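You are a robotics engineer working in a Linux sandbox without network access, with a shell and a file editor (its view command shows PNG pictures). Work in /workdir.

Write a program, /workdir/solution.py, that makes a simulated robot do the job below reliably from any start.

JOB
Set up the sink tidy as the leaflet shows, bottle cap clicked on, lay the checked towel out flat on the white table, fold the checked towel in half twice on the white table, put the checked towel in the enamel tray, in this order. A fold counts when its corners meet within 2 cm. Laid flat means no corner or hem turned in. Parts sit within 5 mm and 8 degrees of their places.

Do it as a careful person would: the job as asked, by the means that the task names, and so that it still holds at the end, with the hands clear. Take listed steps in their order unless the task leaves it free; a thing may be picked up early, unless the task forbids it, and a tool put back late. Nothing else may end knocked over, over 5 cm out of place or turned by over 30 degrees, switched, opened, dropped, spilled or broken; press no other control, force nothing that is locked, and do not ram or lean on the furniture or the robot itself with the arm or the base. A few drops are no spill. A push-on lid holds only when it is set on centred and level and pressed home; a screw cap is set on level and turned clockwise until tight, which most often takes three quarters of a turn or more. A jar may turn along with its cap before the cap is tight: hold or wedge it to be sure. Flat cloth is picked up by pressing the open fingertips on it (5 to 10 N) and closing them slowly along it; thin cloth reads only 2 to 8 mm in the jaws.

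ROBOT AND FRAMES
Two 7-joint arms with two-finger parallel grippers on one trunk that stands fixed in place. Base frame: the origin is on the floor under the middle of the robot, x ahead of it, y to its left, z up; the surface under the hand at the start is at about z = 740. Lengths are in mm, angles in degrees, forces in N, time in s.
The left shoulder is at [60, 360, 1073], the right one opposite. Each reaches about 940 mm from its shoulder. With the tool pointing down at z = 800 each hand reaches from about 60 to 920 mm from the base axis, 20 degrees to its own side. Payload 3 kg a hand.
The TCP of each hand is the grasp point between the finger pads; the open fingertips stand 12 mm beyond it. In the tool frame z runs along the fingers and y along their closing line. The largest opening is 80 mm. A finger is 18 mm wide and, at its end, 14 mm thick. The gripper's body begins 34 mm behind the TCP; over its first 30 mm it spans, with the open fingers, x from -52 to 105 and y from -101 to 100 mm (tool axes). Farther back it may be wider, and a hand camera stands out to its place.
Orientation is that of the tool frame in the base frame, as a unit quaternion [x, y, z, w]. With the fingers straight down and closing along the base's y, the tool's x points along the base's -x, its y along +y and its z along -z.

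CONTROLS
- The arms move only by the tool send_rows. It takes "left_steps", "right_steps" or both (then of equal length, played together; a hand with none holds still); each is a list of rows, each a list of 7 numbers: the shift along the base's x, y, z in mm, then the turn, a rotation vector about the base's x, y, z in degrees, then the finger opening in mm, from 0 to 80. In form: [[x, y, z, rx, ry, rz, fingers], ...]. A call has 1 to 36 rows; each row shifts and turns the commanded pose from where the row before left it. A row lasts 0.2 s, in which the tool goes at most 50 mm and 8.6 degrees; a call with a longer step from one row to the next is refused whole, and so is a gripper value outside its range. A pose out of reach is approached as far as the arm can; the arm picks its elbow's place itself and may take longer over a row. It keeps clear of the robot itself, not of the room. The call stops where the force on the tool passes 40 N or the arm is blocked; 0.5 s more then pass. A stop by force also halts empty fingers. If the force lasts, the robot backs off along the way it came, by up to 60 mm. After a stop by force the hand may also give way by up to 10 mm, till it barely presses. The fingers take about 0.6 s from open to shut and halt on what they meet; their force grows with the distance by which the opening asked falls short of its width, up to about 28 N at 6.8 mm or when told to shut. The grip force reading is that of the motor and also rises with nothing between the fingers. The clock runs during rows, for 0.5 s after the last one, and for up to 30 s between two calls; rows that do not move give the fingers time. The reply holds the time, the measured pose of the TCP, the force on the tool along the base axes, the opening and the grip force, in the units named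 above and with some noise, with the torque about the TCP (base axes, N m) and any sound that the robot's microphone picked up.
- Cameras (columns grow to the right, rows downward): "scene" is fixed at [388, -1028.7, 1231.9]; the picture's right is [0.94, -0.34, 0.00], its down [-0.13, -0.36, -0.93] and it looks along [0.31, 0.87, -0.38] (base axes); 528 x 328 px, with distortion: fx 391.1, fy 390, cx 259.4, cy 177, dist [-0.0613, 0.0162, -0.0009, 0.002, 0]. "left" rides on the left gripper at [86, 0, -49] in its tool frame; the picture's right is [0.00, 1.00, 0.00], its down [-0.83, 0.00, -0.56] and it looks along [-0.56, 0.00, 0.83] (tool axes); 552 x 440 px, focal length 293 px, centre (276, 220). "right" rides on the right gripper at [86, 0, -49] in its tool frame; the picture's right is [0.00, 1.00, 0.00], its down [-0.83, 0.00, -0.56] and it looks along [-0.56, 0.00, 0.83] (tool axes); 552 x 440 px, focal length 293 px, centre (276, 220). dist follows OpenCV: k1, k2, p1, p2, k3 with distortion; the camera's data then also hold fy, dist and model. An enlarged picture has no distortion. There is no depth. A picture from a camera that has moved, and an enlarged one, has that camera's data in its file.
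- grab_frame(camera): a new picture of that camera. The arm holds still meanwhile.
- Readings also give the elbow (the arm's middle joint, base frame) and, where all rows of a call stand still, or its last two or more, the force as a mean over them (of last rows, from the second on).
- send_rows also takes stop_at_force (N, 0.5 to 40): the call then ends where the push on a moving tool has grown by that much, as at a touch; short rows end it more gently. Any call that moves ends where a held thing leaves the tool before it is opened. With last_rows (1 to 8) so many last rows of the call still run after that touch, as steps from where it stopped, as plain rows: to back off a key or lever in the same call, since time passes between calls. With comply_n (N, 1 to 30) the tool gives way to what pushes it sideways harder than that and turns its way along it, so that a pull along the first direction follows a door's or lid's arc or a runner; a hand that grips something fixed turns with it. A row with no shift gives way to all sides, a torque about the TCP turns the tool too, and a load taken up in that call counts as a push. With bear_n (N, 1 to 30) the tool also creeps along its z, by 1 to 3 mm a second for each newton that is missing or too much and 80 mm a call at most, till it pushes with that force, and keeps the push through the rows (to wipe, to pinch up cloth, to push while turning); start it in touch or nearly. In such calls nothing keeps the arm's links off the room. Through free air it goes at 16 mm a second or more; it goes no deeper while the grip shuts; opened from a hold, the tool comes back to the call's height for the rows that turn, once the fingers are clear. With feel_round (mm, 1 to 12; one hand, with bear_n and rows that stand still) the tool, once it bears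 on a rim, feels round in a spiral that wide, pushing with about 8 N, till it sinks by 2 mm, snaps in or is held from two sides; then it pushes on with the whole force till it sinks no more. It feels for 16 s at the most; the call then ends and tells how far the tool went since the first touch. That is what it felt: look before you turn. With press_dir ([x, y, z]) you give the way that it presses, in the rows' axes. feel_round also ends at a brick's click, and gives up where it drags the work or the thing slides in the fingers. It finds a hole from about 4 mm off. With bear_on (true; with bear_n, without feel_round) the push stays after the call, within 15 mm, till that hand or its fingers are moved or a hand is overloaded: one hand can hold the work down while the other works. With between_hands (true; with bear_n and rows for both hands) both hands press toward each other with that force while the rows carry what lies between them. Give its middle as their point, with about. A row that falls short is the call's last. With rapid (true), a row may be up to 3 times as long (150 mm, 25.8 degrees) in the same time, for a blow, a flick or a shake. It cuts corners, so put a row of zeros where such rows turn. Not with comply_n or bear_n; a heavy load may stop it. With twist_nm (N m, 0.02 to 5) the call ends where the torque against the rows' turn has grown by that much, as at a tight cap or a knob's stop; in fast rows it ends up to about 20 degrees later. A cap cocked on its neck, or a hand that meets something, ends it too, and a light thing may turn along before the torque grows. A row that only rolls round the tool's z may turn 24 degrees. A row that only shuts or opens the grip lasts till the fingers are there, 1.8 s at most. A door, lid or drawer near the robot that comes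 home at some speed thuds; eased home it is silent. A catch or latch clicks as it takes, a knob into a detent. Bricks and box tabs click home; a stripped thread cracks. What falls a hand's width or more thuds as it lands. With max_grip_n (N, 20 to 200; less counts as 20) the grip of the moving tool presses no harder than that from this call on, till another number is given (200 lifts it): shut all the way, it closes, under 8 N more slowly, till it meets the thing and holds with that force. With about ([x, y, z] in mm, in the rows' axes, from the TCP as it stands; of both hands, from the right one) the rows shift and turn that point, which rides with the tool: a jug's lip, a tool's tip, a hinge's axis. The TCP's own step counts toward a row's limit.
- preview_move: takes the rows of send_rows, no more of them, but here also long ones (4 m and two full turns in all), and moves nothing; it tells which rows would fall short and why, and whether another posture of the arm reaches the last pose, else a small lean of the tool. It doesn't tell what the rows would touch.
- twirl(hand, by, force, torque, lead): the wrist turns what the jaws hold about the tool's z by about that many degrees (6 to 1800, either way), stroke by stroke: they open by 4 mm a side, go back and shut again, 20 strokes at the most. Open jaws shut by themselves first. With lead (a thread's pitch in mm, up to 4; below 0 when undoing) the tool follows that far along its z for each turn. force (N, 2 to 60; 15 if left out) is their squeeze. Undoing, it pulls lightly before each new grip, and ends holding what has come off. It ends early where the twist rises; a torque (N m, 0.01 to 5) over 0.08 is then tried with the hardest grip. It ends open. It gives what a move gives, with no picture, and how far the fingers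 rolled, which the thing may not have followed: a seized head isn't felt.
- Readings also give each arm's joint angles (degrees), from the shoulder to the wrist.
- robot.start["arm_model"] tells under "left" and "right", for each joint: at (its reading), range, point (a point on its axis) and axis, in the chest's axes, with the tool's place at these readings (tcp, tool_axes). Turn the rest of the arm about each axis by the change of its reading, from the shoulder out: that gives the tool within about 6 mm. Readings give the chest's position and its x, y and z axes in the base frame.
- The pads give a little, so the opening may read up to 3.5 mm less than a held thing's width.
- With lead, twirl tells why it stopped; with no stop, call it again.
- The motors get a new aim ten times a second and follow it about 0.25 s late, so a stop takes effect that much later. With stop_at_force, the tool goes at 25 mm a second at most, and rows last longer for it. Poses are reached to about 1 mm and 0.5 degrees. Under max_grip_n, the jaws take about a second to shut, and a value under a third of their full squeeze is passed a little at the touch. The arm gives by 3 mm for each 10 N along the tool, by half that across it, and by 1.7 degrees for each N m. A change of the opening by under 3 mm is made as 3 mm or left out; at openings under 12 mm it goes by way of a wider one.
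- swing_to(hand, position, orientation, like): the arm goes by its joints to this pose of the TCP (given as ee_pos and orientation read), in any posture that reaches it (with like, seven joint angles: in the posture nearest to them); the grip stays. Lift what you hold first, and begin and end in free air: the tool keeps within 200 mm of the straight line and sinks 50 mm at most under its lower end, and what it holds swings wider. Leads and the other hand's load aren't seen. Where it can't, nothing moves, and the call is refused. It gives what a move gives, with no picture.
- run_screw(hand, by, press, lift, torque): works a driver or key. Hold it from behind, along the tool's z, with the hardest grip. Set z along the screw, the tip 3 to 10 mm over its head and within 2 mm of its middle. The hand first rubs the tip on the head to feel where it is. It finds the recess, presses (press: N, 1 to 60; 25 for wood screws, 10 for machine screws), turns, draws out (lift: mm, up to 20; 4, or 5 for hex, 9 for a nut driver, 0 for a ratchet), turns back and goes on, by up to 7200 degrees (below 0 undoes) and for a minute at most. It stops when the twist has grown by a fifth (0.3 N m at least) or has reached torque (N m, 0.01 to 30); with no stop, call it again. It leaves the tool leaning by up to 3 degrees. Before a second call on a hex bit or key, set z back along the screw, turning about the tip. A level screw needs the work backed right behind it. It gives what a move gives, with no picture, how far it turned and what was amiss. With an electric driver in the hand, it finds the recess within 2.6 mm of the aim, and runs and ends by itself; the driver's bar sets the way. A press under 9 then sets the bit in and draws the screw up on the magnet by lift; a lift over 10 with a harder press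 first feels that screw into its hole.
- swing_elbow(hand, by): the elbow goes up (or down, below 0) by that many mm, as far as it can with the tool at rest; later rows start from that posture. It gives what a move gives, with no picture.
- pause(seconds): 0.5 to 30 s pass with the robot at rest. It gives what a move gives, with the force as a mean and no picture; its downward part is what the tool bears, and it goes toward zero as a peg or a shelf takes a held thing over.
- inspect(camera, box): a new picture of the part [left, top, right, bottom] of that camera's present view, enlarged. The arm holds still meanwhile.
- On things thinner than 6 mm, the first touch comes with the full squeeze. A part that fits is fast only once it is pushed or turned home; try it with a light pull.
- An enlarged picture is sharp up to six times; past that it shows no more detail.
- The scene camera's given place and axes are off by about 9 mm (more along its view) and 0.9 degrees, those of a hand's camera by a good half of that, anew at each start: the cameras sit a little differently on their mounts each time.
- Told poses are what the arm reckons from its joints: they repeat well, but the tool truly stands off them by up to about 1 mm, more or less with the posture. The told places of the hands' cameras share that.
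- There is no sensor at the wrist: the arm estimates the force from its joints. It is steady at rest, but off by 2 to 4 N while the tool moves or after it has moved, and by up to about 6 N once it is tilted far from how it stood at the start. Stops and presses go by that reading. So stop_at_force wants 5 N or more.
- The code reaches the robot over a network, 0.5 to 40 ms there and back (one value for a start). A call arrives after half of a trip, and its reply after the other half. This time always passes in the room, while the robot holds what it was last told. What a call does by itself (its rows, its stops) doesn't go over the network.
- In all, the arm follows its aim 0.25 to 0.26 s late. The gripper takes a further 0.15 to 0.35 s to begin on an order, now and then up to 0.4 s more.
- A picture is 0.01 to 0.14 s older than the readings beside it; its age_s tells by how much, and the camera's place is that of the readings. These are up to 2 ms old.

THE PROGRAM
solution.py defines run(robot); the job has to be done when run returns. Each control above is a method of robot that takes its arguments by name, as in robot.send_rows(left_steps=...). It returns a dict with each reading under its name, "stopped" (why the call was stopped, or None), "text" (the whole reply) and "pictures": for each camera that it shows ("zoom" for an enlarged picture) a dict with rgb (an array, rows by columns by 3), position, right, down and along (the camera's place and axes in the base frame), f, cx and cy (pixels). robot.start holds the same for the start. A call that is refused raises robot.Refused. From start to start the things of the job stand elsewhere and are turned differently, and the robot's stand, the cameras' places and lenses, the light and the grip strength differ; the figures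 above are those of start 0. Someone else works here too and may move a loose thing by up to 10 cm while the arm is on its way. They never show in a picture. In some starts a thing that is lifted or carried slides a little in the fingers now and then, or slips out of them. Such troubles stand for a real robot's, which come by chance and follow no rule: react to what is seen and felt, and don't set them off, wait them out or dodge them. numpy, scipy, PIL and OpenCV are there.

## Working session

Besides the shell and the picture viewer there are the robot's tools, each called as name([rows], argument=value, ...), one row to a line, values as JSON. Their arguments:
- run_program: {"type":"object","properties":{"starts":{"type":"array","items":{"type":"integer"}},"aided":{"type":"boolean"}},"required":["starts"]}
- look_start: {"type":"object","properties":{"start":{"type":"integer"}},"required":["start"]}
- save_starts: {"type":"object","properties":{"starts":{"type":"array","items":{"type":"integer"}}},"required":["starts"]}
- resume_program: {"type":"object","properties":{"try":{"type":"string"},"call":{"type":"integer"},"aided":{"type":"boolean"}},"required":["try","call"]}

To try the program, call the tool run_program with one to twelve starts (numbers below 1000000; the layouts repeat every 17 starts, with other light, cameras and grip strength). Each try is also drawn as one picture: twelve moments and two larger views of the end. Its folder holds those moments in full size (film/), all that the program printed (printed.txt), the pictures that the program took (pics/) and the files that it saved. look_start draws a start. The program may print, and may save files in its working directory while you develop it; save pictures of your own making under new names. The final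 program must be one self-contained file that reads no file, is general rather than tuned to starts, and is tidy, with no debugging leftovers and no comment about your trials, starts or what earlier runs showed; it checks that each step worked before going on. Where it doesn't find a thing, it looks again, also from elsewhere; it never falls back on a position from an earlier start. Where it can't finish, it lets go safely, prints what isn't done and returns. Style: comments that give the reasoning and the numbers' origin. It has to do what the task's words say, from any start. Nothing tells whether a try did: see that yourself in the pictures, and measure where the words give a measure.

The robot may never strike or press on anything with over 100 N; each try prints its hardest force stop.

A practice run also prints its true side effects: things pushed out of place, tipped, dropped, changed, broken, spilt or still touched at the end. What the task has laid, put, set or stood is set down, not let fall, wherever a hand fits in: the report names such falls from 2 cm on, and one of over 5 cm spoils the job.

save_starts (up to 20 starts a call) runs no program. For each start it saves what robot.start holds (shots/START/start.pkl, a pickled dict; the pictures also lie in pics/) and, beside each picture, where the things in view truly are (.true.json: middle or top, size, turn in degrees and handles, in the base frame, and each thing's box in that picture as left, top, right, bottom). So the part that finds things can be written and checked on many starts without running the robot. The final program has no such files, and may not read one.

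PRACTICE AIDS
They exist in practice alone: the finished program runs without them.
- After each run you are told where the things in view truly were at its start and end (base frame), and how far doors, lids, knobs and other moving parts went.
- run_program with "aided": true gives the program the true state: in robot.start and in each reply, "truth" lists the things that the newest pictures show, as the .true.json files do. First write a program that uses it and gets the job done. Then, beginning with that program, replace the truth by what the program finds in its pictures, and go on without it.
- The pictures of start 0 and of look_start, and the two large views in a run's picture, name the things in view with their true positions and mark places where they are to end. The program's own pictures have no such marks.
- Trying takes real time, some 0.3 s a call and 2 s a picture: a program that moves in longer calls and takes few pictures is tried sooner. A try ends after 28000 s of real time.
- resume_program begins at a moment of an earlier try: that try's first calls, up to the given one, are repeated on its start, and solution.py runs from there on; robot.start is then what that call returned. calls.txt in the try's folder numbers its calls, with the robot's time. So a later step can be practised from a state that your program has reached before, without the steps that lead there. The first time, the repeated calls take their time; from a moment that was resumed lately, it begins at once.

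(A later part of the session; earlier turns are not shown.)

```bash
cd /workdir; cat src/c1_shapes.py src/c2_view.py
```

```text
# A thing's place is (x, y, z of its foot, yaw, pitch, roll). Round things are given by their outline
# (radius, height) from the foot up, the others by length, width and height.
PROFILES = {
    'cup': [(26.8, 0), (26.8, 66)],
    'brush': [(19.5, 0), (20, 16), (21, 34), (18, 37), (9, 46), (9, 72), (14.7, 84), (14.5, 95), (11, 100), (4, 101)],
    'bottle': [(26.3, 0), (26.5, 83.5), (10.7, 100), (10.7, 114)],
    'cap': [(14.4, 0), (14.6, 13), (13, 17), (4.5, 19), (4.5, 27)]}
BLOCKS = {'tidy': (156, 110, 32), 'sponge': (84, 22.4, 57.4), 'tray': (232, 316, 26)}
HOLES, HOLE_RADIUS = ((-39, -16), (39, -16)), 28.0
CUP_BORE = 25.7
SLOT, SLOT_SIZE = (0, 36), (88, 25.5)
LEAFLET_LEAN = 0.5  # mm back for each mm up


def axes_of(place):
    return Rotation.from_euler('ZYX', place[3:], degrees=True).as_matrix()


def to_base(place, points):
    return points @ axes_of(place).T + place[:3]


def to_own(place, points):
    return (points - place[:3]) @ axes_of(place)


def grid(xs, ys, zs):
    return np.array(np.meshgrid(xs, ys, zs)).reshape(3, -1).T


def circle(count):
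    return heading(np.arange(count) * 360 / count).T


def distance_to(name, place, points):
    """Signed distances of points from a thing."""
    x, y, up = np.moveaxis(to_own(place, points), -1, 0)
    if name in PROFILES:
        outline = np.array(PROFILES[name], float)
        chain = np.vstack([[0, 0], outline, [0, outline[-1, 1]]])
        out = np.hypot(x, y)
        gaps = []
        for (r, h), (dr, dh) in zip(chain, np.diff(chain, axis=0)):
            share = np.clip(((out - r) * dr + (up - h) * dh) / (dr * dr + dh * dh), 0, 1)
            gaps.append(np.hypot(out - r - share * dr, up - h - share * dh))
        inside = out < np.interp(up, outline[:, 1], outline[:, 0], left=0, right=0)
        return np.min(gaps, axis=0) * np.where(inside, -1, 1)
    if name == 'leaflet':  # its place is the middle of its lower edge; an A3 sheet
        beyond = np.array([np.abs(x) - 210, (LEAFLET_LEAN * up - y) * 0.9, up - 265])
    else:
        length, width, top = BLOCKS[name]
        beyond = np.array([np.abs(x) - length / 2, np.abs(y) - width / 2, np.abs(up - top / 2) - top / 2])
    return np.linalg.norm(np.maximum(beyond, 0), axis=0) + np.minimum(beyond.max(axis=0), 0)


def line_edge(start, end, margin):
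    """Rows of (point, direction) along a straight edge, its ends left out."""
    start, end = np.array(start, float), np.array(end, float)
    length = np.linalg.norm(end - start)
    way = (end - start) / length
    return [np.r_[start + s * way, way] for s in np.arange(margin, length - margin + 0.1, max(3, length / 40))]


def ring_edge(middle, radius, height, directions):
    return [np.r_[middle + radius * d, height, -d[1], d[0], 0] for d in directions]


def frame_edges(middle, size, height):
    corners = [np.r_[np.add(middle, np.multiply(size, sign) / 2), height]
               for sign in ((-1, -1), (1, -1), (1, 1), (-1, 1))]
    return [row for k in range(4) for row in line_edge(corners[k - 1], corners[k], 4)]


def block_outline(size, eye, margin):
    """The edges of a box between a face that the eye sees and one that it does not."""
    middle, half = np.array([0, 0, size[2] / 2]), np.array(size) / 2
    rows = []
    for along, a, b in ((0, 1, 2), (1, 2, 0), (2, 0, 1)):
        for sign_a, sign_b in ((-1, -1), (-1, 1), (1, -1), (1, 1)):
            if (sign_a * (eye - middle)[a] > half[a]) != (sign_b * (eye - middle)[b] > half[b]):
                ends = np.tile(half, (2, 1))
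                ends[:, [a, b]] *= sign_a, sign_b
                ends[0, along] *= -1
                rows += line_edge(*(ends + middle), margin)
    return rows


def round_outline(profile, eye):
    """Where the lines of sight graze a turned thing: on its flanks, and on the rings where flanks meet."""
    outline = np.array(profile, float)
    steps = np.diff(outline, axis=0)
    normals = np.vstack([[0, -1], [unit(np.array([dh, -dr])) for dr, dh in steps], [0, 1]])
    rows = []
    for start, step, (out, up) in zip(outline, steps, normals[1:]):
        count = int(np.ceil(np.linalg.norm(step) / 4))
        for radius, height in start + np.outer((np.arange(count) + 0.5) / count, step):
            cosine = (radius - up * (eye[2] - height) / out) / max(np.hypot(*eye[:2]), 1e-6)
            for side in (-1, 1) if abs(cosine) < 1 else ():
                d = heading(bearing(eye) + side * np.degrees(np.arccos(cosine)))
                rows.append(np.r_[radius * d, height, unit(np.r_[step[0] * d, step[1]])])
    for k, (radius, height) in enumerate(outline):
        around = circle(int(radius * 2.2))
        seen = [out * (around @ eye[:2] - radius) + up * (eye[2] - height) > 0 for out, up in normals[k:k + 2]]
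        if normals[k + 1, 1] > normals[k, 1]:
            rows += ring_edge(np.zeros(2), radius, height, around[seen[0] != seen[1]])
    return rows


def edges_of(name, eye):
    """Rows of (point, direction), in the thing's frame, of the edges that show from the eye."""
    if name == 'tidy':
        length, width, top = BLOCKS[name]
        rows = frame_edges((0, 0), (length, width), top) + frame_edges(SLOT, SLOT_SIZE, top)
        rows += [row for hole in HOLES for row in ring_edge(np.array(hole), HOLE_RADIUS, top, circle(48))]
    elif name in BLOCKS:
        rows = block_outline(BLOCKS[name], eye, 25 if name == 'tray' else 5)
    else:
        rows = round_outline(PROFILES[name], eye)
    if name == 'cup':  # the rim's inner edge shows far better than its outer one
        top = PROFILES[name][-1][1]
        rows = [row for row in rows if row[2] < top] + ring_edge(np.zeros(2), CUP_BORE, top, circle(60))
    return np.array(rows)
class View:
    """A picture of a hand's camera."""

    def __init__(self, picture, opening, mount):
        self.rgb = picture['rgb'].astype(np.float32)
        self.focal, self.centre = picture['f'], np.array([picture['cx'], picture['cy']]) - 0.5
        self.told_eye = np.array(picture['position'], float)
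        self.told_axes = np.array([picture['right'], picture['down'], picture['along']], float).T
        self.tone = np.log(cv2.GaussianBlur(self.rgb, (0, 0), 0.7) + 40)
        self.colours = {}
        self.correct(mount)
        self.free = self.outside_fingers(opening)

    def correct(self, mount):
        """The mount is the camera's true shift (mm) and turn (degrees) from its told place, in its own axes."""
        self.eye = self.told_eye + self.told_axes @ mount[:3]
        self.axes = self.told_axes @ Rotation.from_rotvec(mount[3:], degrees=True).as_matrix()

    def project(self, points):
        seen = (points - self.eye) @ self.axes
        return seen[..., :2] / np.maximum(seen[..., 2:], 1) * self.focal + self.centre

    def rays(self, pixels):
        return np.c_[(pixels - self.centre) / self.focal, np.ones(len(pixels))] @ self.axes.T

    def outside_fingers(self, opening):
        free = np.ones(self.rgb.shape[:2], np.float32)
        free[:3] = free[-3:] = free[:, :3] = free[:, -3:] = 0
        for side in (-1, 1):
            finger = np.vstack([grid([-11, 11], side * (opening / 2 + np.array([-1.5, 17])), [13, -12]),
                                grid([-14, 14], side * (opening / 2 + np.array([6, 42])), [-36])])
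            hull = self.project(((finger - CAMERA_AT) @ CAMERA_AXES) @ self.told_axes.T + self.told_eye)
            cv2.fillConvexPoly(free, cv2.convexHull(hull.astype(np.int32)), 0)
        return free

    def shows(self, points, things):
        """Which points are in the picture, and hidden neither by the fingers nor by the things."""
        shown = sample(self.free, self.project(points)[None])[0] > 0.99
        toward = self.eye - points
        toward /= np.linalg.norm(toward, axis=1, keepdims=True)
        sight = points[:, None] + toward[:, None] * np.arange(7, 150, 5)[:, None]
        for name, (place, margin) in things.items():
            shown &= distance_to(name, place, sight).min(axis=1) > margin
        return shown

    def colour(self, name):
        """By what share of its light each pixel has the named colour, with the table taken as white."""
        if name not in self.colours:
            smooth = cv2.GaussianBlur(self.rgb, (0, 0), 0.6)
            bright = smooth.sum(axis=2)
            white = np.median(smooth[bright >= np.percentile(bright, 70)], axis=0)
            red, green, blue = np.moveaxis(smooth / white, -1, 0)
            total = red + green + blue + 0.08
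            excess = {'red': np.minimum(red - green, 2 * (red - green - 2 * (green - blue))) / total,
                      'blue': (blue - red) / total}[name]
            self.colours[name] = excess.astype(np.float32)
        return self.colours[name]

    def contrast(self, pixels, normals):
        """How sharply the colour changes across the normals, at the pixels."""
        return np.linalg.norm(sample(self.tone, pixels + 0.6 * normals) - sample(self.tone, pixels - 0.6 * normals),
                              axis=-1)


def sample(image, pixels):
    pixels = pixels.astype(np.float32)
    return cv2.remap(image, pixels[..., 0], pixels[..., 1], cv2.INTER_LINEAR)


def match_edges(view, name, place, others, span):
    """Pairs the thing's edge points with the picture's edges. A wide span looks for one shift of the whole
    outline, a narrow one searches across each edge. Gives rows of (own point, pixel, normal, contrast)."""
    edges = edges_of(name, to_own(place, view.eye))
    points = to_base(place, edges[:, :3])
    shown = view.shows(points, {**{other: (at, 2.0) for other, at in others.items()}, name: (place, -0.8)})
    if shown.sum() < 8:
        return np.empty((0, 8))
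    edges, points = edges[shown], points[shown]
    pixels = view.project(points)
    along = view.project(points + edges[:, 3:] @ axes_of(place).T) - pixels
    along /= np.linalg.norm(along, axis=1, keepdims=True) + 1e-9
    normals = along[:, ::-1] * [1, -1]
    if span > 6:
        shifts = grid(*[np.arange(-span, span + 1)] * 2, [0])[:, :2]
        score = np.sqrt(view.contrast(pixels[:, None] + shifts, normals[:, None])).mean(axis=0)
        return np.c_[edges[:, :3], pixels + shifts[score.argmax()], normals, np.ones(len(pixels))]
    offsets = np.arange(-span - 0.5, span + 0.6, 0.5)
    across = pixels[:, None] + offsets[:, None] * normals[:, None]
    contrast = sum(view.contrast(across + k * along[:, None], normals[:, None]) for k in (-1.2, 0, 1.2)) / 3
    before, at, after = contrast[:, :-2], contrast[:, 1:-1], contrast[:, 2:]
    peaks = np.where((at > before) & (at >= after), at * np.exp(-(offsets[1:-1] / span) ** 2), 0)
    best = np.arange(len(peaks)), peaks.argmax(axis=1)
    fine = 0.25 * (before - after)[best] / np.minimum((before - 2 * at + after)[best], -1e-6)
    found = pixels + (offsets[1:-1][best[1]] + np.clip(fine, -0.3, 0.3))[:, None] * normals
    return np.c_[edges[:, :3], found, normals, np.where(peaks[best] > 0, at[best], 0)]


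def fit(name, place, views, others, free, spans=(9, 4, 2.5, 2), mount=None):
    """Fits the free components of a thing's place to the edges in the views, and the camera's mount if one
    is given (it is changed in place). Gives the place and the share of the outline that was met."""
    place, free = place.copy(), list(free)
    for span in spans:
        matches = [match_edges(view, name, place, others, span) for view in views]
        weights = np.minimum(np.concatenate(matches)[:, 7] / 0.25, 1)
        if len(weights) < 15:
            return place, 0.0
        first = place[free]

        def misses(values):
            place[free] = values[:len(free)]
            if mount is not None:
                mount[:] = values[len(free):]
                for view in views:
                    view.correct(mount)
            return np.concatenate([((view.project(to_base(place, m[:, :3])) - m[:, 3:5]) * m[:, 5:7]).sum(axis=1)
                                   for view, m in zip(views, matches)])

        def cost(values):
            miss = misses(values)
            # The small terms hold what the pictures leave open; mounts are off by about 3 mm and 0.3 degrees.
            return np.r_[weights * miss / (1 + (miss / (0.25 * span)) ** 2) ** 0.25,
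                         (values[:len(free)] - first) * 0.02,
                         values[len(free):] / np.repeat([3, 0.3], 3) if mount is not None else []]

        miss = misses(least_squares(cost, np.r_[first, mount if mount is not None else []], max_nfev=15).x)
    return place, float(np.mean((np.abs(miss) < 1.3) & (weights > 0.25)))
```

```bash
cd /workdir; cat src/c4_cloth.py src/d_plan.py src/e_room.py src/z_dbg.py; cat dev/u1.py dev/u3.py dev/u4.py
```

```text
class Cloth:
    """The towel's outline on the table, as a map with one cell for each mm."""
    ORIGIN, SHAPE = np.array([150, -450]), (900, 1250)

    def __init__(self, view, height=2):
        cells = np.dstack([*(np.indices(self.SHAPE) + self.ORIGIN[:, None, None]), np.full(self.SHAPE, TABLE + height)])
        pixels = view.project(cells)
        self.seen = sample(view.free, pixels) > 0.99
        redness = sample(view.colour('red'), pixels) * self.seen
        # Glare pales the red, so the checks are told from the stripes by the deepest red around them.
        red = (redness > np.maximum(0.05, 0.5 * cv2.dilate(redness, np.ones((41, 41), np.uint8)).clip(0, 0.4)))
        red = cv2.morphologyEx(red.astype(np.uint8), cv2.MORPH_OPEN, np.ones((3, 3), np.uint8))
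        # The pale stripes between the red checks are 12 mm wide.
        whole = cv2.morphologyEx(red | (redness > 0.12), cv2.MORPH_CLOSE, np.ones((19, 19), np.uint8))
        outlines = cv2.findContours(whole, cv2.RETR_EXTERNAL, cv2.CHAIN_APPROX_NONE)[0]
        self.mask = np.zeros(self.SHAPE, np.uint8)
        self.area = 0
        if outlines:
            outline = max(outlines, key=cv2.contourArea)
            cv2.fillPoly(self.mask, [outline], 1)
            self.area = int(self.mask.sum())
            self.outline = (outline[:, 0, ::-1] + self.ORIGIN).astype(float)
            self.middle = np.array(ndimage.center_of_mass(self.mask)) + self.ORIGIN
            count, _, stats, centres = cv2.connectedComponentsWithStats(red & self.mask)
            self.checks = count - 1
            self.squares = centres[(stats[:, 4] > 640) & (stats[:, 4] < 1050), ::-1] + self.ORIGIN
            self.whole = self.seen[cv2.dilate(self.mask, np.ones((7, 7), np.uint8)) > 0].all()
            self.turn = wrap(-cv2.minAreaRect(outline)[2], 0, 90)
            self.ahead, self.left = heading(self.turn), heading(self.turn + 90)
            self.size = np.ptp(self.outline @ np.c_[self.ahead, self.left], axis=0)

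    def corner(self, ahead, left):
        """The corner on the far (1) or near (-1), and the left (1) or right (-1) side."""
        return self.outline[np.argmax(self.outline @ (ahead * self.ahead + left * self.left))]

    def side_from(self, corner, roughly):
        """The direction of the side that runs from a corner roughly that way."""
        away = self.outline - corner
        ring = away[np.abs(np.linalg.norm(away, axis=1) - 65) < 2]
        return unit(ring[np.argmax(ring @ roughly)]) if len(ring) else roughly

    def covers(self, points):
        cells = np.clip(np.round(points - self.ORIGIN).astype(int), 0, np.subtract(self.SHAPE, 1))
        return self.mask[cells[..., 0], cells[..., 1]] > 0

    def edge(self, near, outward):
        """How far the cloth reaches beyond a point near its edge (below 0: it ends before the point)."""
        steps = np.arange(-70, 70)
        on = self.covers(near + np.outer(steps, outward))
        return steps[on][-1] if on.any() else steps[0]

    def spot_along(self, near, outward, opening, inset=10):
        """Where fingers that close along the edge stand with both tips on the cloth."""
        along = np.array([-outward[1], outward[0]])
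        reach = min(self.edge(near + side * (opening / 2 + 2) * along, outward) for side in (-1, 0, 1))
        return near + (reach - inset) * outward
def hand_points(opening):
    """Points on the lower side of the fingers, the body, the camera and the wrist, in the tool frame."""
    half = opening / 2
    return np.vstack([
        grid([-9, 0, 9], [-half - 14, -half, half, half + 14], [12]),
        grid([-10, 10], [-half - 26, half + 26], [-14]),
        grid(np.linspace(-42, 36, 7), np.linspace(-101, 101, 17), [-34]),
        grid([-52, 36], np.linspace(-104, 104, 9), [-64, -110]),
        grid(np.linspace(48, 105, 6), [-20, 0, 20], [-34, -64]),
        *[np.c_[62 * circle(12), np.full(12, z)] for z in (-150, -200, -250)]])


def clearance(poses, points, things):
    """The least distance of tool-frame points from the things, for each of the poses."""
    poses = np.atleast_2d(poses)
    turned = (Rotation.from_euler('ZYX', poses[:, 3:], degrees=True) * FINGERS_DOWN).as_matrix()
    placed = np.einsum('nij,pj->npi', turned, points) + poses[:, None, :3]
    return np.min([distance_to(name, place, placed).min(axis=1) for name, place in things.items()]
                  + [np.full(len(poses), np.inf)], axis=0)


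def in_reach(hand, at, spare=0):
    """The elbow must be neither stretched nor folded up, and the last joint off its stops."""
    return 250 < np.linalg.norm(wrist_of(hand, at)) < 698 - spare and abs(at[3] - middle_yaw(hand, at)) < 160


def leaned(hand, at):
    """The pose, with the fingers tipped toward or away from the shoulder as far as reaching it takes."""
    turn = heading(bearing(at[:2] - SHOULDER[hand]) - at[3])
    for lean in sorted(range(-40, 41, 4), key=abs):
        tipped = at + np.r_[0, 0, 0, 0, -lean * turn[0], lean * turn[1]]
        if in_reach(hand, tipped):
            return tipped
    return at


def viewpoint(hand, target, distance, yaw, pitches, things):
    """A pose whose camera has the target in the middle of the part of its picture that is above the fingers."""
    sight = CAMERA_AT + distance * CAMERA_AXES @ unit(np.array([0, -0.22, 1]))
    for pitch in pitches:
        at = pose((0, 0), 0, yaw, pitch)
        at[:3] = target - attitude(at).apply(sight)
        if in_reach(hand, at, 20) and clearance(at, hand_points(80), things)[0] > 18:
            return at
    return None


def overlook(hand, corners, yaw):
    """The pose in reach whose camera is nearest to the corners and has them all in its picture, above the fingers."""
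    def merit(at):
        seen = (attitude(at).inv().apply(corners - at[:3]) - CAMERA_AT) @ CAMERA_AXES
        across, down = 293 * seen[:, :2].T / seen[:, 2]
        spare = np.min([276 - np.abs(across), 220 + down, 70 - down])  # pixels; the fingers begin 70 below the centre
        return 10 * min(spare, 18) - np.linalg.norm(seen, axis=1).max()

    poses = (pose((x, corners[:, 1].mean()), z, yaw, pitch) for x in range(400, 780, 30)
             for z in range(960, 1260, 30) for pitch in range(-2, 35, 6))
    return max((at for at in poses if in_reach(hand, at, 20)), key=merit)
class Room:
    """What is known of the table and the things on it, and ways that keep clear of them."""

    def __init__(self, robot):
        self.rig = Rig(robot)
        self.mount = {hand: np.zeros(6) for hand in HANDS}
        self.things = {}
        self.front = None  # x of the table's front edge
        self.park = {'left': pose((440, 620), 1020, -45), 'right': pose((480, -380), 1060, 45)}

    def others(self, *names):
        return {name: place for name, place in self.things.items() if name not in names}

    def look(self, hand, tag=''):
        picture = self.rig.call('grab_frame', camera=hand)['pictures'][hand]
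        keep(self.rig, picture, tag)  #D
        return View(picture, self.rig.width(hand), self.mount[hand])

    def way(self, hand, goal, held=None, load=None):
        """The corners of the lowest way to the goal that clears the things: up, across and down."""
        start = self.rig.aim[hand]
        points = hand_points(max(self.rig.grip[hand], 40))
        points, margin = (points, 20) if held is None else (np.vstack([points, load]), 6)
        for level in np.arange(max(min(start[2], goal[2]), 830), 1200, 15):
            ends = [at if at[2] >= level else leaned(hand, at_height(at, level)) for at in (start, goal)]
            if clearance(np.linspace(*ends, 14)[1:-1], points, self.others(held)).min() > margin:
                break
        return [*ends, goal]

    def travel(self, goals):
        """Takes empty hands to their goals. Where the arms hinder each other or the joints wind up, each goes alone."""
        rig = self.rig
        ways = {hand: self.way(hand, goal) for hand, goal in goals.items()}
        if rig.move(*[{hand: ways[hand][k] for hand in goals} for k in range(3)]):
            for hand, goal in [*goals.items()] * 2:
                rig.unwind(hand)
                if np.abs(rig.aim[hand] - goal).max() > 3 and rig.move(*[{hand: at} for at in self.way(hand, goal)]):
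                    if min(rig.aim[hand][2], goal[2]) > 1000:  # a swing may sag by 50 mm
                        rig.swing(hand, goal)
        for hand in goals:
            if rig.aim[hand][2] > 850:
                rig.unwind(hand)
        return all(np.abs(rig.aim[hand] - goal).max() < 12 for hand, goal in goals.items())
import pickle
NAMES = {'tidy': 'sink tidy', 'sponge': 'dish sponge', 'cup': 'brush cup', 'brush': 'pot brush', 'bottle': 'soap bottle', 'cap': 'bottle cap', 'tray': 'enamel tray', 'leaflet': 'sink tidy leaflet'}
def log(*a):
    with open('log.txt', 'a') as f: print(*a, file=f)
class Dbg:
    n = 0
TRUTH = {}; W = {}
def keep(rig, picture, name):
    Dbg.n += 1
    truth(rig)
    if name: pickle.dump({'pic': picture, 'truth': rig.state.get('truth'), 'state': {k: v for k, v in rig.state.items() if k not in ('pictures', 'arm_model')}}, open(f'{Dbg.n:03d}_{name}.pkl', 'wb'))
def snap(rig, cam, name=''):
    keep(rig, rig.call('grab_frame', camera=cam)['pictures'][cam], name)
def truth(rig):
    TRUTH.update({t['name']: t for t in rig.state.get('truth') or []})
    for k, n in NAMES.items():
        if n in TRUTH:
            t = TRUTH[n]; p = np.array([*t['centre'][:2], t['foot_top_z'][0], t['yaw'], 0, 0], float)
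            if k == 'leaflet': p[:2] -= 96 * heading(p[3] + 90)
            W[k] = p
    return TRUTH
def tw(rig, tag=''):
    t = truth(rig).get('checked towel')
    if not t: log(f"  [{rig.state['time_s']:.0f}] {tag}"); return None
    c = np.array(t['own_corners'])
    log(f"  [{rig.state['time_s']:.0f}] towel {tag}", c.round().astype(int).tolist(), t['top_z'], t['lies_open'], 'sides', sides(c), 'spread', spread4(c), 'w', rig.width('left'), rig.width('right'))
    return c
def sides(t): return [round(np.linalg.norm(t[i] - t[i - 1])) for i in (1, 2, 3, 0)]
def spread4(t): return round(max(np.linalg.norm(a - b) for a in t for b in t))
def T(self, tag, cam='left'):
    if TRUTH: snap(self.rig, cam, tag); tw(self.rig, tag)
def report(self, tag):
    t = tw(self.rig, tag); c = self.cloth
    if c.area: log('   cloth', c.area, len(c.squares), c.whole, c.size.round(), round(c.turn), [c.corner(*s).astype(int).tolist() for s in ((-1, -1), (1, -1), (1, 1), (-1, 1))])
    if t is None: return
    if tag == 'smooth': print('flat', sides(t), TRUTH['checked towel']['top_z'], end='; ')
    if tag == 'fold1': print('F1', (t[1] - t[0])[:2].astype(int), (t[2] - t[3])[:2].astype(int), end='; ')
    if tag in ('fold2', 'loaded', 'end'): print(tag, spread4(t), (t - t[1])[[0, 2, 3], :2].astype(int).tolist(), end='; ')
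def tray_truth(self):
    if TRUTH: snap(self.rig, 'left'); log('   tray', W['tray'].round().tolist(), self.room.things['tray'].round().tolist())
def say(rig, tag, hands=HANDS):
    log(f"[{rig.state['time_s']:.0f}] {tag}:", '; '.join(f"{h[0]} p={rig.measured(h)[:3].round(1).tolist()} F={rig.force(h).tolist()} w={rig.width(h)}" for h in hands))
TIDYX = [501, 646, 609, 547, 568, 578, 513, 502, 617, 607, 581, 556, 569, 422, 651, 461, 671]
V = dict(wide=50, more=-4, aside=0, low=763, gap=30, tube=(40, 60), high=812)
def orbit(room, hand, target, distance, count, tag, pitches=(0, 15, -12, 30, 42), spread=135):
    rig = room.rig
    c = [viewpoint(hand, target, distance, y, pitches, room.things) for y in middle_yaw(hand, target) + np.arange(-spread, spread + 1, 15)]
    c = [p for p in c if p is not None]
    idx = np.unique(np.linspace(0, len(c) - 1, count).round().astype(int))
    if abs(c[-1][3] - rig.aim[hand][3]) < abs(c[0][3] - rig.aim[hand][3]): idx = idx[::-1]
    rig.grip[hand] = 80; views = []
    for i in idx: room.travel({hand: c[i]}); views.append(room.look(hand, tag))
    return views
def begin(robot):
    room = Room(robot); rig = room.rig; truth(rig); far = []
    for l, r in ((pose((560, 360), 1120, 0, 20), pose((520, -340), 1150, 0, 20)), (pose((660, 260), 1100, 0, 12), pose((680, -340), 1130, 0, 12))):
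        rig.move({'left': l, 'right': r}); far.append(room.look('right', 'survey')); room.look('left', 'survey')
    room.things = {k: v.copy() for k, v in W.items()}; room.front = TRUTH['white table']['top'][0] - 365
    views = orbit(room, 'right', W['tidy'][:3] + [0, 0, 32], 240, 4, 'tidy_orbit')
    room.travel({'right': pose((600, -300), 1150, 150, 20)}); far.append(room.look('right', 'survey'))
    fit('tidy', W['tidy'], views + far, room.others('tidy'), (0, 1, 3), (16, 9, 4, 2.5, 2, 2), room.mount['right']); log('mount', room.mount['right'].round(2))
    return room, TIDYX.index(int(W['tidy'][0]))
def run(robot):
    room, s = begin(robot); k = ORDER.index(s)
    V.update(low=(763, 760)[k % 2], high=(812, 800)[k // 2 % 2], wide=(50, 50, 56)[k % 3]); log(V)
    try:
        towel = Towel(room); home = room.things['tray'].copy(); log('line', towel.line, 'front', room.front)
        towel.make_room()
        towel.overview(np.array(TRUTH['checked towel']['corners']).mean(0)[:2], 'pleated')
        towel.lay_flat()
        towel.fold_first()
        strip = towel.fold_second()
        towel.load(*strip)
        towel.slide_tray(home)
        towel.overview(home[:2], 'end', 5, 380)
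    except GiveUp as e: print('GAVE UP', e)
ORDER = [0, 1, 2, 3, 6, 8, 9, 10, 11, 13, 15, 16]
def fold2(self):
    rig = self.rig; start, ahead, left, length = self.strip(); flap = V['flap']; opening = flap + 8
    log('   strip', start, round(bearing(ahead), 1), length)
    at = lambda s, z, step, aside=0, r=0: {'left': leaned('left', pose(start + s * left + aside * ahead, z, bearing(ahead), 0, r)), 'step': step}
    spot = {'left': at(length - flap + opening / 2, 752, 0, V['lane'], -2)['left']}
    self.hover(spot, opening); self.bear(spot, 10, 1); rig.jaws_one_sided('left', 0, -left, 6); w = [rig.width('left')]; T(self, 'shut')
    radius = (length - 2 * flap + V['more']) / 2
    self.carry(*[at(length - flap - radius * (1 - np.cos(k)), 752 + 16 * k / np.pi + 0.92 * radius * np.sin(k), 24, V['lane'] + V['aside'] * k / np.pi) for k in np.linspace(0, np.pi, 25)[1:]])
    T(self, 'placed'); w.append(rig.width('left'))
    rig.jaws_one_sided('left', 30, left, 10)
    if V['sweep']: rig.move(at(flap - 19, 763, 5, V['lane']), at(-25, 763, 10, V['lane']))
    rig.shift(['left'], (0, 0, 130), 30); T(self, 'opened'); rel(self, f"\n{flap} {V['lane']} sw{V['sweep']} m{V['method']} {w} opened")
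    if V['method'] == 1:
        pin = {'left': pose(start + 232 * left, stacked(0), bearing(left) - 180, -15)}
        over = lambda s, z, step, a=0: {'right': pose(start + s * left + a * ahead, z, bearing(left), -15 * np.clip(s / 100, 0, 1)), 'step': step}
        self.hover({**pin, 'right': over(20, 0, 0)['right']}, 70); self.bear(pin, 7, 4)
        for a, b in ((0, 0), (-20, -35), (20, 35)):
            rig.move(over(90, 795, 30, a), over(90, V['low'], 12, a), over(-5, V['low'], 10, b), over(-10, 800, 15, b))
            T(self, 'stroked', 'right'); rel(self, '')
        self.rise(HANDS)
    else:
        for j, a in enumerate((0, -55, 50)):
            spot = {'left': pose(start + (flap + 42) * left + a * ahead, 752, bearing(ahead), 0, -1.5)}
            if j: rig.grip['left'] = 0.0; rig.move({'left': at_height(spot['left'], 815)})
            else: self.hover(spot, 0)
            self.bear(spot, 5, 4); rig.jaws_one_sided('left', 80, left, 10); rig.shift(['left'], (0, 0, 50), 20); T(self, 'stroked'); rel(self, '')
        rig.shift(['left'], (0, 0, 80))
    self.overview(start + 128 * left, (230, 320), 4, tag='fold2')
    return start, ahead, left
def rel(self, tag):
    t = np.array(TRUTH['checked towel']['own_corners']); print(tag, (t - t[1])[2:].astype(int).tolist(), end=' ')
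def begin(robot):
    room = Room(robot); rig = room.rig; truth(rig); far = []
    for l, r in ((pose((560, 360), 1150, 0, 20), pose((520, -340), 1150, 0, 20)), (pose((660, 300), 1130, 0, 12), pose((680, -340), 1130, 0, 12))):
        rig.move({'left': l, 'right': r}); room.look('right', 'survey'); far.append(room.look('left', 'survey'))
    room.things = {k: v.copy() for k, v in W.items()}; room.front = TRUTH['white table']['top'][0] - 365
    rig.move({'right': room.park['right']})
    views = orbit(room, 'left', W['tray'][:3] + [0, 0, 26], 330, 3, 'tray_orbit', spread=120)
    fit('tray', W['tray'], views + far, room.others('tray'), (0, 1, 3), (16, 9, 4, 2.5, 2, 2), room.mount['left']); log('mount', room.mount['left'].round(2))
    return room, TIDYX.index(int(W['tidy'][0]))
def run(robot):
    room, s = begin(robot); k = ORDER.index(s)
    V.update(flap=(50, 40)[k % 2], sweep=k // 2 % 2, method=1 + k // 6, lane=-8, low=760, high=(812, 800)[k // 3 % 2], gap=55, aside=-4, tube=(46, 56)); log(V)
    try:
        towel = Towel(room); home = room.things['tray'].copy(); log('line', towel.line, 'front', room.front)
        towel.make_room()
        towel.overview(np.array(TRUTH['checked towel']['corners']).mean(0)[:2], (420, 330), tag='pleated')
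        towel.draw_near(); towel.draw_out(); towel.spread(); towel.smooth(); print(towel.lies_flat(), end=' ')
        towel.fold_first()
        towel.load(*fold2(towel))
    except GiveUp as e: print('GAVE UP', e)
ORDER = [1, 2, 3, 4, 6, 7, 8, 9, 12, 13, 15, 16]
def run(robot):
    room, s = begin(robot); k = ORDER.index(s)
    V.update(plateau=140, more=1, high=806, gap=55, aside=-1, tube=(28, 40)); log(V)
    try:
        towel = Towel(room); home = room.things['tray'].copy(); log('line', towel.line, 'front', room.front)
        towel.make_room()
        towel.overview(np.array(TRUTH['checked towel']['corners']).mean(0)[:2], (420, 330), tag='pleated')
        towel.lay_flat()
        towel.fold_first()
        s = towel.fold_second()
        towel.load(*s)
    except GiveUp as e: print('GAVE UP', e)
ORDER = [0, 2, 3, 4, 5, 6, 9, 10, 11, 12, 13, 16]
```

```bash
cd /workdir; cat src/g_towel.py
```

```text
SIDES = (('left', 1), ('right', -1))
TOWEL_DEPTH, TOWEL_WIDTH = 354, 515


class Slip(GiveUp):
    """The cloth was not caught, or left the fingers."""


def pair(middle, z, half, turn, step):
    """A leg that puts the hands on either side of a point, with their cameras outward."""
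    out = half * heading(turn)
    return {'left': leaned('left', pose(middle + out, z, turn - 180)),
            'right': leaned('right', pose(middle - out, z, turn)), 'step': step}


def stacked(layers):
    """The height of the TCP at which the fingertips first touch so many layers of the cloth."""
    return TABLE + 12.6 + 1.1 * layers


class Towel:
    """The work on the towel. It is spread with its long sides along the table's front edge, about a line y."""

    def __init__(self, room):
        self.room, self.rig = room, room.rig
        self.near = room.front + 25
        self.hem = max(room.front + 40, 380)  # after the first fold; nearer than 380 the arms meet
        self.line = self.clear_line()
        self.cloth = None

    def clear_line(self):
        """The rightmost line at which the hands, at the towel's right end, stay clear of the tidy and the leaflet."""
        for line in range(80, 400, 10):
            poses = [leaned('right', pose((x, line - 245), 765, 90)) for x in self.near + np.linspace(30, 335, 13)]
            poses += [pose((self.hem + 84, line - 255), 762, 90, -15), pose((self.hem + 84, line - 215), 770, 0)]
            if clearance(poses, hand_points(60), self.room.others('tray')).min() > 20:
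                break
        return line

    def overview(self, middle, size=(TOWEL_DEPTH, TOWEL_WIDTH), layers=1, tag=''):
        """Looks at the towel from above, and again at a wider field if a part of it was out of the picture."""
        self.rig.grip.update(left=80.0, right=80.0)
        low, high = middle - np.divide(size, 2), middle + np.divide(size, 2)
        for _ in range(3):
            goal = overlook('left', grid(*zip(low, high), [TABLE]), -180)
            self.room.travel({'right': self.room.park['right'], 'left': goal})
            self.cloth = Cloth(self.room.look('left', tag), 2 * layers)
            report(self, tag)  #D
            if not self.cloth.area:
                low, high = low - 60, high + 60
            elif self.cloth.whole:
                break
            else:
                low, high = self.cloth.outline.min(axis=0) - 35, self.cloth.outline.max(axis=0) + 35
        if not self.cloth.area:
            raise GiveUp('the towel is not to be seen')
        return self.cloth

    def hover(self, spots, opening, **waiting):
        self.rig.grip.update({hand: float(opening) for hand in spots})
        goals = {hand: leaned(hand, at_height(at, 880)) for hand, at in spots.items()}
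        if not self.room.travel({**self.room.park, **waiting, **goals}):
            log('   HOVER missed')  #D

    def bear(self, spots, force, layers=1):
        """Lowers the fingertips onto the cloth and presses. The arm gives 1 mm for each 3.3 N and stands within 1 mm
        of where it is told, so the force reading, which is no better, only decides on the last 2 mm."""
        rig = self.rig
        above = lambda z, step: {**{hand: at_height(at, z) for hand, at in spots.items()}, 'step': step}
        rig.move(above(815, 45), above(785, 15), above(stacked(layers) + 12, 8))
        zero = {hand: rig.force(hand)[2] for hand in spots}
        first = stacked(layers) - force / 3.3 + 0.6
        if rig.move(above(stacked(layers) + 2, 5), above(first, 2)):
            rig.move(above(first + 1, 2))
        felt = [[round(float(rig.force(h)[2] - zero[h]), 1) for h in spots]]  #D
        for _ in range(3):
            weak = [hand for hand in spots if rig.force(hand)[2] - zero[hand] < 0.75 * force]
            if weak:
                rig.shift(weak, (0, 0, -1.1))
                felt.append([round(float(rig.force(h)[2] - zero[h]), 1) for h in spots])  #D
        log('   bear', force, felt, [round(float(rig.aim[h][2]), 1) for h in spots])  #D

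    def rise(self, hands, first=(0, 0, 0)):
        rig = self.rig
        rig.move(rig.shifted(hands, first, 8), rig.shifted(hands, np.add(first, (0, 0, 30)), 15),
                 rig.shifted(hands, np.add(first, (0, 0, 130))))

    def holds(self, hands):
        return all(self.rig.width(hand) > 0.9 for hand in hands)

    def carry(self, *legs, **options):
        if self.rig.move(*legs, **options) or not self.holds([hand for hand in HANDS if hand in legs[0]]):
            raise Slip('the towel left the fingers')

    def pinch(self, spots, opening, force):
        """Both hands pinch up an edge. One that comes up empty tries again a little farther in."""
        rig = self.rig
        self.hover(spots, opening)
        for attempt in range(3):
            self.bear(spots, force + 2 * attempt)
            rig.jaws(list(spots), 0, max_grip_n=20)
            rig.shift(list(spots), (0, 0, 20), 10, max_grip_n=200)
            log('   held', [rig.width(h) for h in HANDS])  #D
            spots = {hand: at + np.r_[5 * unit(self.cloth.middle - at[:2]), 0, 0, 0, 0]
                     for hand, at in spots.items() if not self.holds([hand])}
            if not spots:
                return
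            rig.jaws(list(spots), opening)
        raise Slip('the towel could not be pinched up')

    def drag(self, strokes, force=4.5):
        """Shut fingertips press on the cloth and slide it; strokes gives each hand's start, way and best yaw."""
        starts, ends = {}, {}
        for hand, (start, way, yaw) in strokes.items():
            def merit(turn):
                poses = np.array([leaned(hand, pose(xy, stacked(0), yaw + turn)) for xy in (start, start + way)])
                clear = clearance(poses, hand_points(0), self.room.things).min()
                return min(clear, 15) - abs(turn) / 30 - 99 * sum(not in_reach(hand, at) for at in poses)

            yaw += max(range(-90, 91, 15), key=merit)
            poses = [leaned(hand, pose(xy, stacked(0), yaw)) for xy in (start, start + way)]
            lean = max(poses, key=lambda at: np.abs(at[4:]).sum())  # a lean that changed would change the push
            starts[hand], ends[hand] = (np.r_[at[:4], lean[4:]] for at in poses)
        self.hover(starts, 0)
        self.bear(starts, force)
        self.rig.move({**{hand: at_height(ends[hand], self.rig.aim[hand][2]) for hand in starts}, 'step': 12})
        self.rise(list(starts))

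    def corner_spots(self, back=26):
        """Pinches on the short sides, so far back from the far corners, that close along those sides."""
        spots = {}
        for hand, side in SIDES:
            corner = self.cloth.corner(1, side)
            along = self.cloth.side_from(corner, -self.cloth.ahead)
            yaw = wrap(bearing(along) + side * 90, -side * 90)
            spots[hand] = pose(self.cloth.spot_along(corner + back * along, -heading(yaw), 40), stacked(0), yaw)
        return spots

    def draw_near(self):
        """Pulls the towel along its pleats until upright fingers reach its far corners, clear of the things."""
        cloth, spots = self.cloth, self.corner_spots()

        def fits(way):
            moved = {hand: at - np.r_[way * cloth.ahead, 0, 0, 0, 0] for hand, at in spots.items()}
            return (all(in_reach(hand, at + np.r_[6, np.zeros(5)]) for hand, at in moved.items())
                    and clearance(list(moved.values()), hand_points(40), self.room.things).min() > 12)

        way = next((way for way in range(0, 200, 10) if fits(way)), 200)
        if not way:
            return
        way += 10
        hem = (cloth.corner(-1, 1) + cloth.corner(-1, -1)) / 2
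        spot = hem + max(60, self.room.front + 25 + way - hem[0]) * cloth.ahead
        at = lambda xy, z, step: {'right': leaned('right', pose(xy, z, cloth.turn)), 'step': step}
        self.hover({'right': at(spot, 760, 0)['right']}, 70)
        self.rig.move(at(spot, 810, 45), at(spot, 761, 13))
        self.rig.jaws(['right'], 0, max_grip_n=20)
        self.rig.move(at(spot - way * cloth.ahead, 766, 15))
        self.rig.jaws(['right'], 60, max_grip_n=200)
        self.rise(['right'])
        self.overview(cloth.middle - way * cloth.ahead, cloth.size + 50, tag='nearer')

    def draw_out(self):
        """Pulls the far left corner sideways out of the pleats, so that a pinch there takes one layer only."""
        cloth = self.cloth
        corner = cloth.corner(1, 1)
        if np.linalg.norm(corner - cloth.corner(1, -1)) < 280:
            way = 95 * heading(max(cloth.turn, 0) + 98)
            self.drag({'left': (corner - 12 * cloth.ahead - 6 * cloth.left, way, cloth.turn - 90)}, 5)
            self.overview(cloth.middle + way / 2, cloth.size + [50, 140], tag='drawn')

    def spread(self):
        """Lifts the towel by its far corners, pulls it taut, and draws it up over the table's front edge."""
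        rig = self.rig
        spots = self.corner_spots()
        self.pinch(spots, 40, 7)
        half = max(170, np.linalg.norm(spots['left'][:2] - spots['right'][:2]) / 2 - 10)
        both = lambda x, z, step: pair(np.array([x, self.line]), z, half, 90, step)
        self.carry(rig.shifted(HANDS, (-20, 0, 50), 20), both(560, 1120, 30))
        half = max(210, half - 10)
        self.carry(both(560, 1120, 12), stop_at_force=10)
        pulls = []
        while half < 244 and not (pulls and pulls[-1] > min(pulls) + 2.2):
            half = min(half + 6, 244)
            self.carry(both(560, 1120, 6))
            pulls.append((rig.force('right')[1] - rig.force('left')[1]) / 2)
        log('   stretch', half, np.round(pulls, 1).tolist())  #D
        half -= 3
        edge, end = self.room.front - 15, self.near + TOWEL_DEPTH - 21
        # The far hem hangs from the fingers; they come down backward, so that it trails and is not turned under.
        self.carry(both(edge, 1110, 25), both(edge, 1030, 20), both(end - 100, 835, 22), both(end + 5, 808, 15),
                   both(end - 20, 769, 8))
        rig.jaws(HANDS, 70, max_grip_n=20)
        self.rise(HANDS)
        self.overview(np.array([self.near + 190, self.line]), (390, 540), tag='spread')

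    def smooth(self):
        """Slides the towel toward the robot until its near hem hangs over the edge, and back. What is turned under
        clings to the table and rolls out behind."""
        cloth = self.cloth
        way = min(cloth.corner(-1, side)[0] for _, side in SIDES) - self.room.front + 60
        self.drag({hand: (cloth.spot_along(cloth.corner(-1, side) + 85 * cloth.ahead, side * cloth.left, 20, 16),
                          -way * cloth.ahead + 5 * side * cloth.left, -side * 90) for hand, side in SIDES})
        cloth = self.overview(cloth.middle - [way - 30, 0], (330, 540), tag='hung')
        far = self.near + TOWEL_DEPTH
        self.drag({hand: (cloth.corner(1, side) - 13 * cloth.ahead - 14 * side * cloth.left,
                          np.array([far - cloth.corner(1, side)[0], 8 * side]), 0) for hand, side in SIDES})
        self.overview(np.array([self.near + TOWEL_DEPTH / 2, cloth.middle[1]]), tag='smooth')

    def lies_flat(self):
        """A corner or hem that stays turned in shortens a side by 30 mm or more; a wrinkle hides whole checks."""
        cloth = self.cloth
        corners = np.array([cloth.corner(*signs) for signs in ((-1, -1), (1, -1), (1, 1), (-1, 1))])
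        sides = np.linalg.norm(corners - np.roll(corners, -1, axis=0), axis=1)
        log('   flat?', sides.round().tolist(), len(cloth.squares), cloth.area)  #D
        return (np.abs(sides + 4 - [TOWEL_DEPTH, TOWEL_WIDTH] * 2).max() < 9 and len(cloth.squares) >= 88
                and cloth.area > 0.95 * TOWEL_DEPTH * TOWEL_WIDTH)

    def lay_flat(self):
        for _ in range(2):
            self.draw_near()
            self.draw_out()
            self.spread()
            for _ in range(2):
                self.smooth()
                if self.lies_flat():
                    return
        raise GiveUp('the towel does not lie flat')

    def fold_first(self):
        """Lifted by the middles of its short sides, the towel hangs in two equal halves. It is wiped over the table's
        front edge, which presses them together, and laid down with the fold on the far side."""
        cloth, rig = self.cloth, self.rig
        ends = {hand: (cloth.corner(1, side) + cloth.corner(-1, side)) / 2 for hand, side in SIDES}
        across = unit(ends['left'] - ends['right'])
        ends = {hand: cloth.spot_along(ends[hand], side * across, 50) for hand, side in SIDES}
        middle, turn = (ends['left'] + ends['right']) / 2, bearing(across)
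        half = np.linalg.norm(ends['left'] - middle)
        self.pinch({hand: pair(middle, stacked(0), half, turn, 0)[hand] for hand in HANDS}, 50, 9)
        both = lambda x, z, step: pair(np.array([x, self.line]), z, half, 90, step)
        front = self.room.front
        self.carry(pair(middle, 830, half, turn, 15), pair(middle, 950, half, turn, 20), both(front - 25, 950, 20))
        self.carry(both(front - 25, 880, 15), both(front + 80, 850, 15), both(self.hem + 115, 790, 15),
                   both(self.hem + 155, 768, 8), both(self.hem + 155, 763, 4))
        rig.jaws(HANDS, 24)
        self.rise(HANDS, (18, 0, 4))
        self.overview(np.array([self.hem + 88, self.line]), (200, 530), 2, tag='fold1')

    def strip(self):
        """Of the folded towel: the middle of its right end, the directions away and to the left, and its length."""
        cloth = self.cloth
        hems = [cloth.corner(-1, side) for side in (-1, 1)]
        left = unit(hems[1] - hems[0])
        ahead = np.array([left[1], -left[0]])
        ends = [hem + 84 * ahead for hem in hems]
        ends = [end + cloth.edge(end, side * left) * side * left for end, side in zip(ends, (-1, 1))]
        return ends[0], ahead, left, (ends[1] - ends[0]) @ left

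    def fold_second(self):
        """The left hand carries the strip's left end over to the right one. The inner finger pins both layers while
        the outer one gathers them. How much that takes in varies, so the strip is first drawn taut: what its right
        end then lags behind the hand is slack that the pinch has missed."""
        rig, room = self.rig, self.room
        start, ahead, left, length = self.strip()
        log('   strip', start, round(bearing(ahead), 1), length)  #D
        flap, draw, lane = 50, 36, -8

        def at(s, z, step, aside=lane):
            return {'left': leaned('left', pose(start + s * left + aside * ahead, z, bearing(ahead))), 'step': step}

        def right_end():
            cloth = Cloth(room.look('right', 'end'), 4)
            return np.array([np.mean([cloth.edge(start + 15 * left + a * ahead, -left) for a in (-50, -25, 0, 25, 50)]),
                             np.mean([cloth.edge(start + s * left - 88 * ahead, -ahead) for s in (55, 65, 75)])])

        spot = {'left': at(length - flap / 2 + 4, stacked(0), 0)['left'] - np.r_[np.zeros(5), 2]}
        watch = viewpoint('right', np.r_[start + 30 * left, TABLE], 330, bearing(left), (0, 12, -12), room.things)
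        self.hover(spot, flap + 8, right=watch)
        before = right_end()
        self.bear(spot, 10)
        rig.jaws_one_sided('left', 0, -left, 6)
        w = [rig.width('left')]; T(self, 'shut')  #D
        first = length - flap + draw
        self.carry(at(length - flap + 4, 766, 7), at(first, 766, 8))
        moved, aside = before - right_end()
        w.append(rig.width('left'))  #D
        room.travel({'right': room.park['right']})
        last = moved + flap - (draw - moved) + V['more']
        # The fold rolls along under a hand that is this high; lower, it drags the strip, higher, it leaves slack.
        top = V['plateau']
        way = [(first - 4, 0.3 * top, 15), (first - 0.2 * top, 0.7 * top, 20), (first - 0.6 * top, top, 24),
               (last + 150, top, 24), (last + 20, 32, 20), (last, 16, 10)]
        self.carry(*[at(s, 752 + up, step, lane + (aside + V['aside']) * (first - s) / (first - last)) for s, up, step in way])
        T(self, 'placed'); w.append(rig.width('left'))  #D
        rig.jaws_one_sided('left', 30, left, 10)
        rig.shift(['left'], (0, 0, 130), 30)
        T(self, 'opened'); rel(self, f"\nh{top} {w} slack {draw - moved:.0f} aside {aside:.0f} opened")  #D
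        start = start + moved * left + aside * ahead
        self.stroke(start, ahead, left)
        self.overview(start + 128 * left, (230, 320), 4, tag='fold2')
        return start, ahead, left

    def stroke(self, start, ahead, left):
        """The gathered end may be left lying backward. While the left hand pins the fold, the right one brushes it
        over with fingers just above the cloth, and then wipes toward the corners."""
        rig = self.rig

        def over(s, aside, z, step):  # tipped outward, the hands can come within 138 mm of each other
            return {'right': pose(start + s * left + aside * ahead, z, bearing(left), -15 * np.clip(s / 100, 0, 1)),
                    'step': step}

        pin = {'left': pose(start + 232 * left, stacked(0), bearing(left) - 180, -15)}
        self.hover({**pin, 'right': over(20, 0, 0, 0)['right']}, 70)
        self.bear(pin, 10, 4)
        for first, last, z in ((0, 0, 760), (20, 35, 760), (-20, -35, 760), (5, -35, 757.5)):
            rig.move(over(100, first, 795, 30), over(100, first, 766, 15), over(100, first, z, 5),
                     over(0, last, z, 10), over(-8, last, 800, 15))
            T(self, 'stroked', 'right'); rel(self, '')  #D
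        self.rise(HANDS)

    def slide_tray(self, *places):
        """The left hand takes the tray by the middle of its leading long rim and draws it through the places, that
        rim a little raised so that it cannot catch in the gap between the tables."""
        rig, tray = self.rig, self.room.things['tray']
        side = 0 if (places[-1] - tray)[:2] @ heading(tray[3]) > 0 else 180
        halfway = (tray + places[-1]) / 2
        turn = wrap(halfway[3] + 90, middle_yaw('left', halfway), 180) - halfway[3]

        def grip(place, z, step):
            return {'left': leaned('left', pose(place[:2] + 116 * heading(place[3] + side), z, place[3] + turn)),
                    'step': step}

        self.hover({'left': grip(tray, 767, 0)['left']}, 24)
        rig.move(grip(tray, 800, 45), grip(tray, 767, 17))
        rig.jaws(['left'], 0, max_grip_n=200)
        log('   rim', rig.width('left'))  #D
        rig.move(grip(tray, 772, 5), *[grip(place, 772, 22) for place in places], grip(places[-1], 767, 5))
        rig.jaws(['left'], 24)
        rig.shift(['left'], (0, 0, 130))
        self.room.things['tray'] = places[-1].copy()
        tray_truth(self)  #D

    def make_room(self):
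        tray = self.room.things['tray']
        right = to_base(tray, grid([-116, 116], [-158, 158], [0]))[:, 1].min()
        if right < self.line + 290:
            self.slide_tray(tray + np.r_[0, self.line + 295 - right, 0, 0, 0, 0])

    def load(self, start, ahead, left):
        """Lifted high, the layers would fan apart. So the tray is brought alongside, and the towel is taken by its
        last fold and drawn in low over the rim."""
        rig, cloth = self.rig, self.cloth
        length = 250 + cloth.edge(start + 250 * left, left)
        beside = lambda gap: np.r_[start + (length + gap + 158) * left, TABLE, bearing(ahead), 0, 0]
        self.slide_tray(beside(90), beside(V['gap']))
        tray = self.room.things['tray']
        at = lambda xy, z, step: {'left': leaned('left', pose(xy, z, bearing(ahead))), 'step': step}
        inner, opening = V['tube']
        hold = start + (length - inner) * left
        spot = {'left': at(hold + opening / 2 * left, stacked(0), 0)['left'] - np.r_[np.zeros(5), 2]}
        self.hover(spot, opening)
        self.bear(spot, 8, 2)
        rig.jaws_one_sided('left', 0, -left, 6)
        T(self, 'tube')  #D
        end = tray[:2] + (length / 2 - inner + 20) * left
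        self.carry(at(hold + 5 * left, 790, 10), at(hold + 25 * left, V['high'], 10), at(end - 60 * left, V['high'], 16),
                   at(end, 776, 10))
        T(self, 'dragged')  #D
        rig.jaws(['left'], 30)
        self.rise(['left'], (*(12 * left), 4))
        self.overview(tray[:2], (270, 360), 5, tag='loaded')
```

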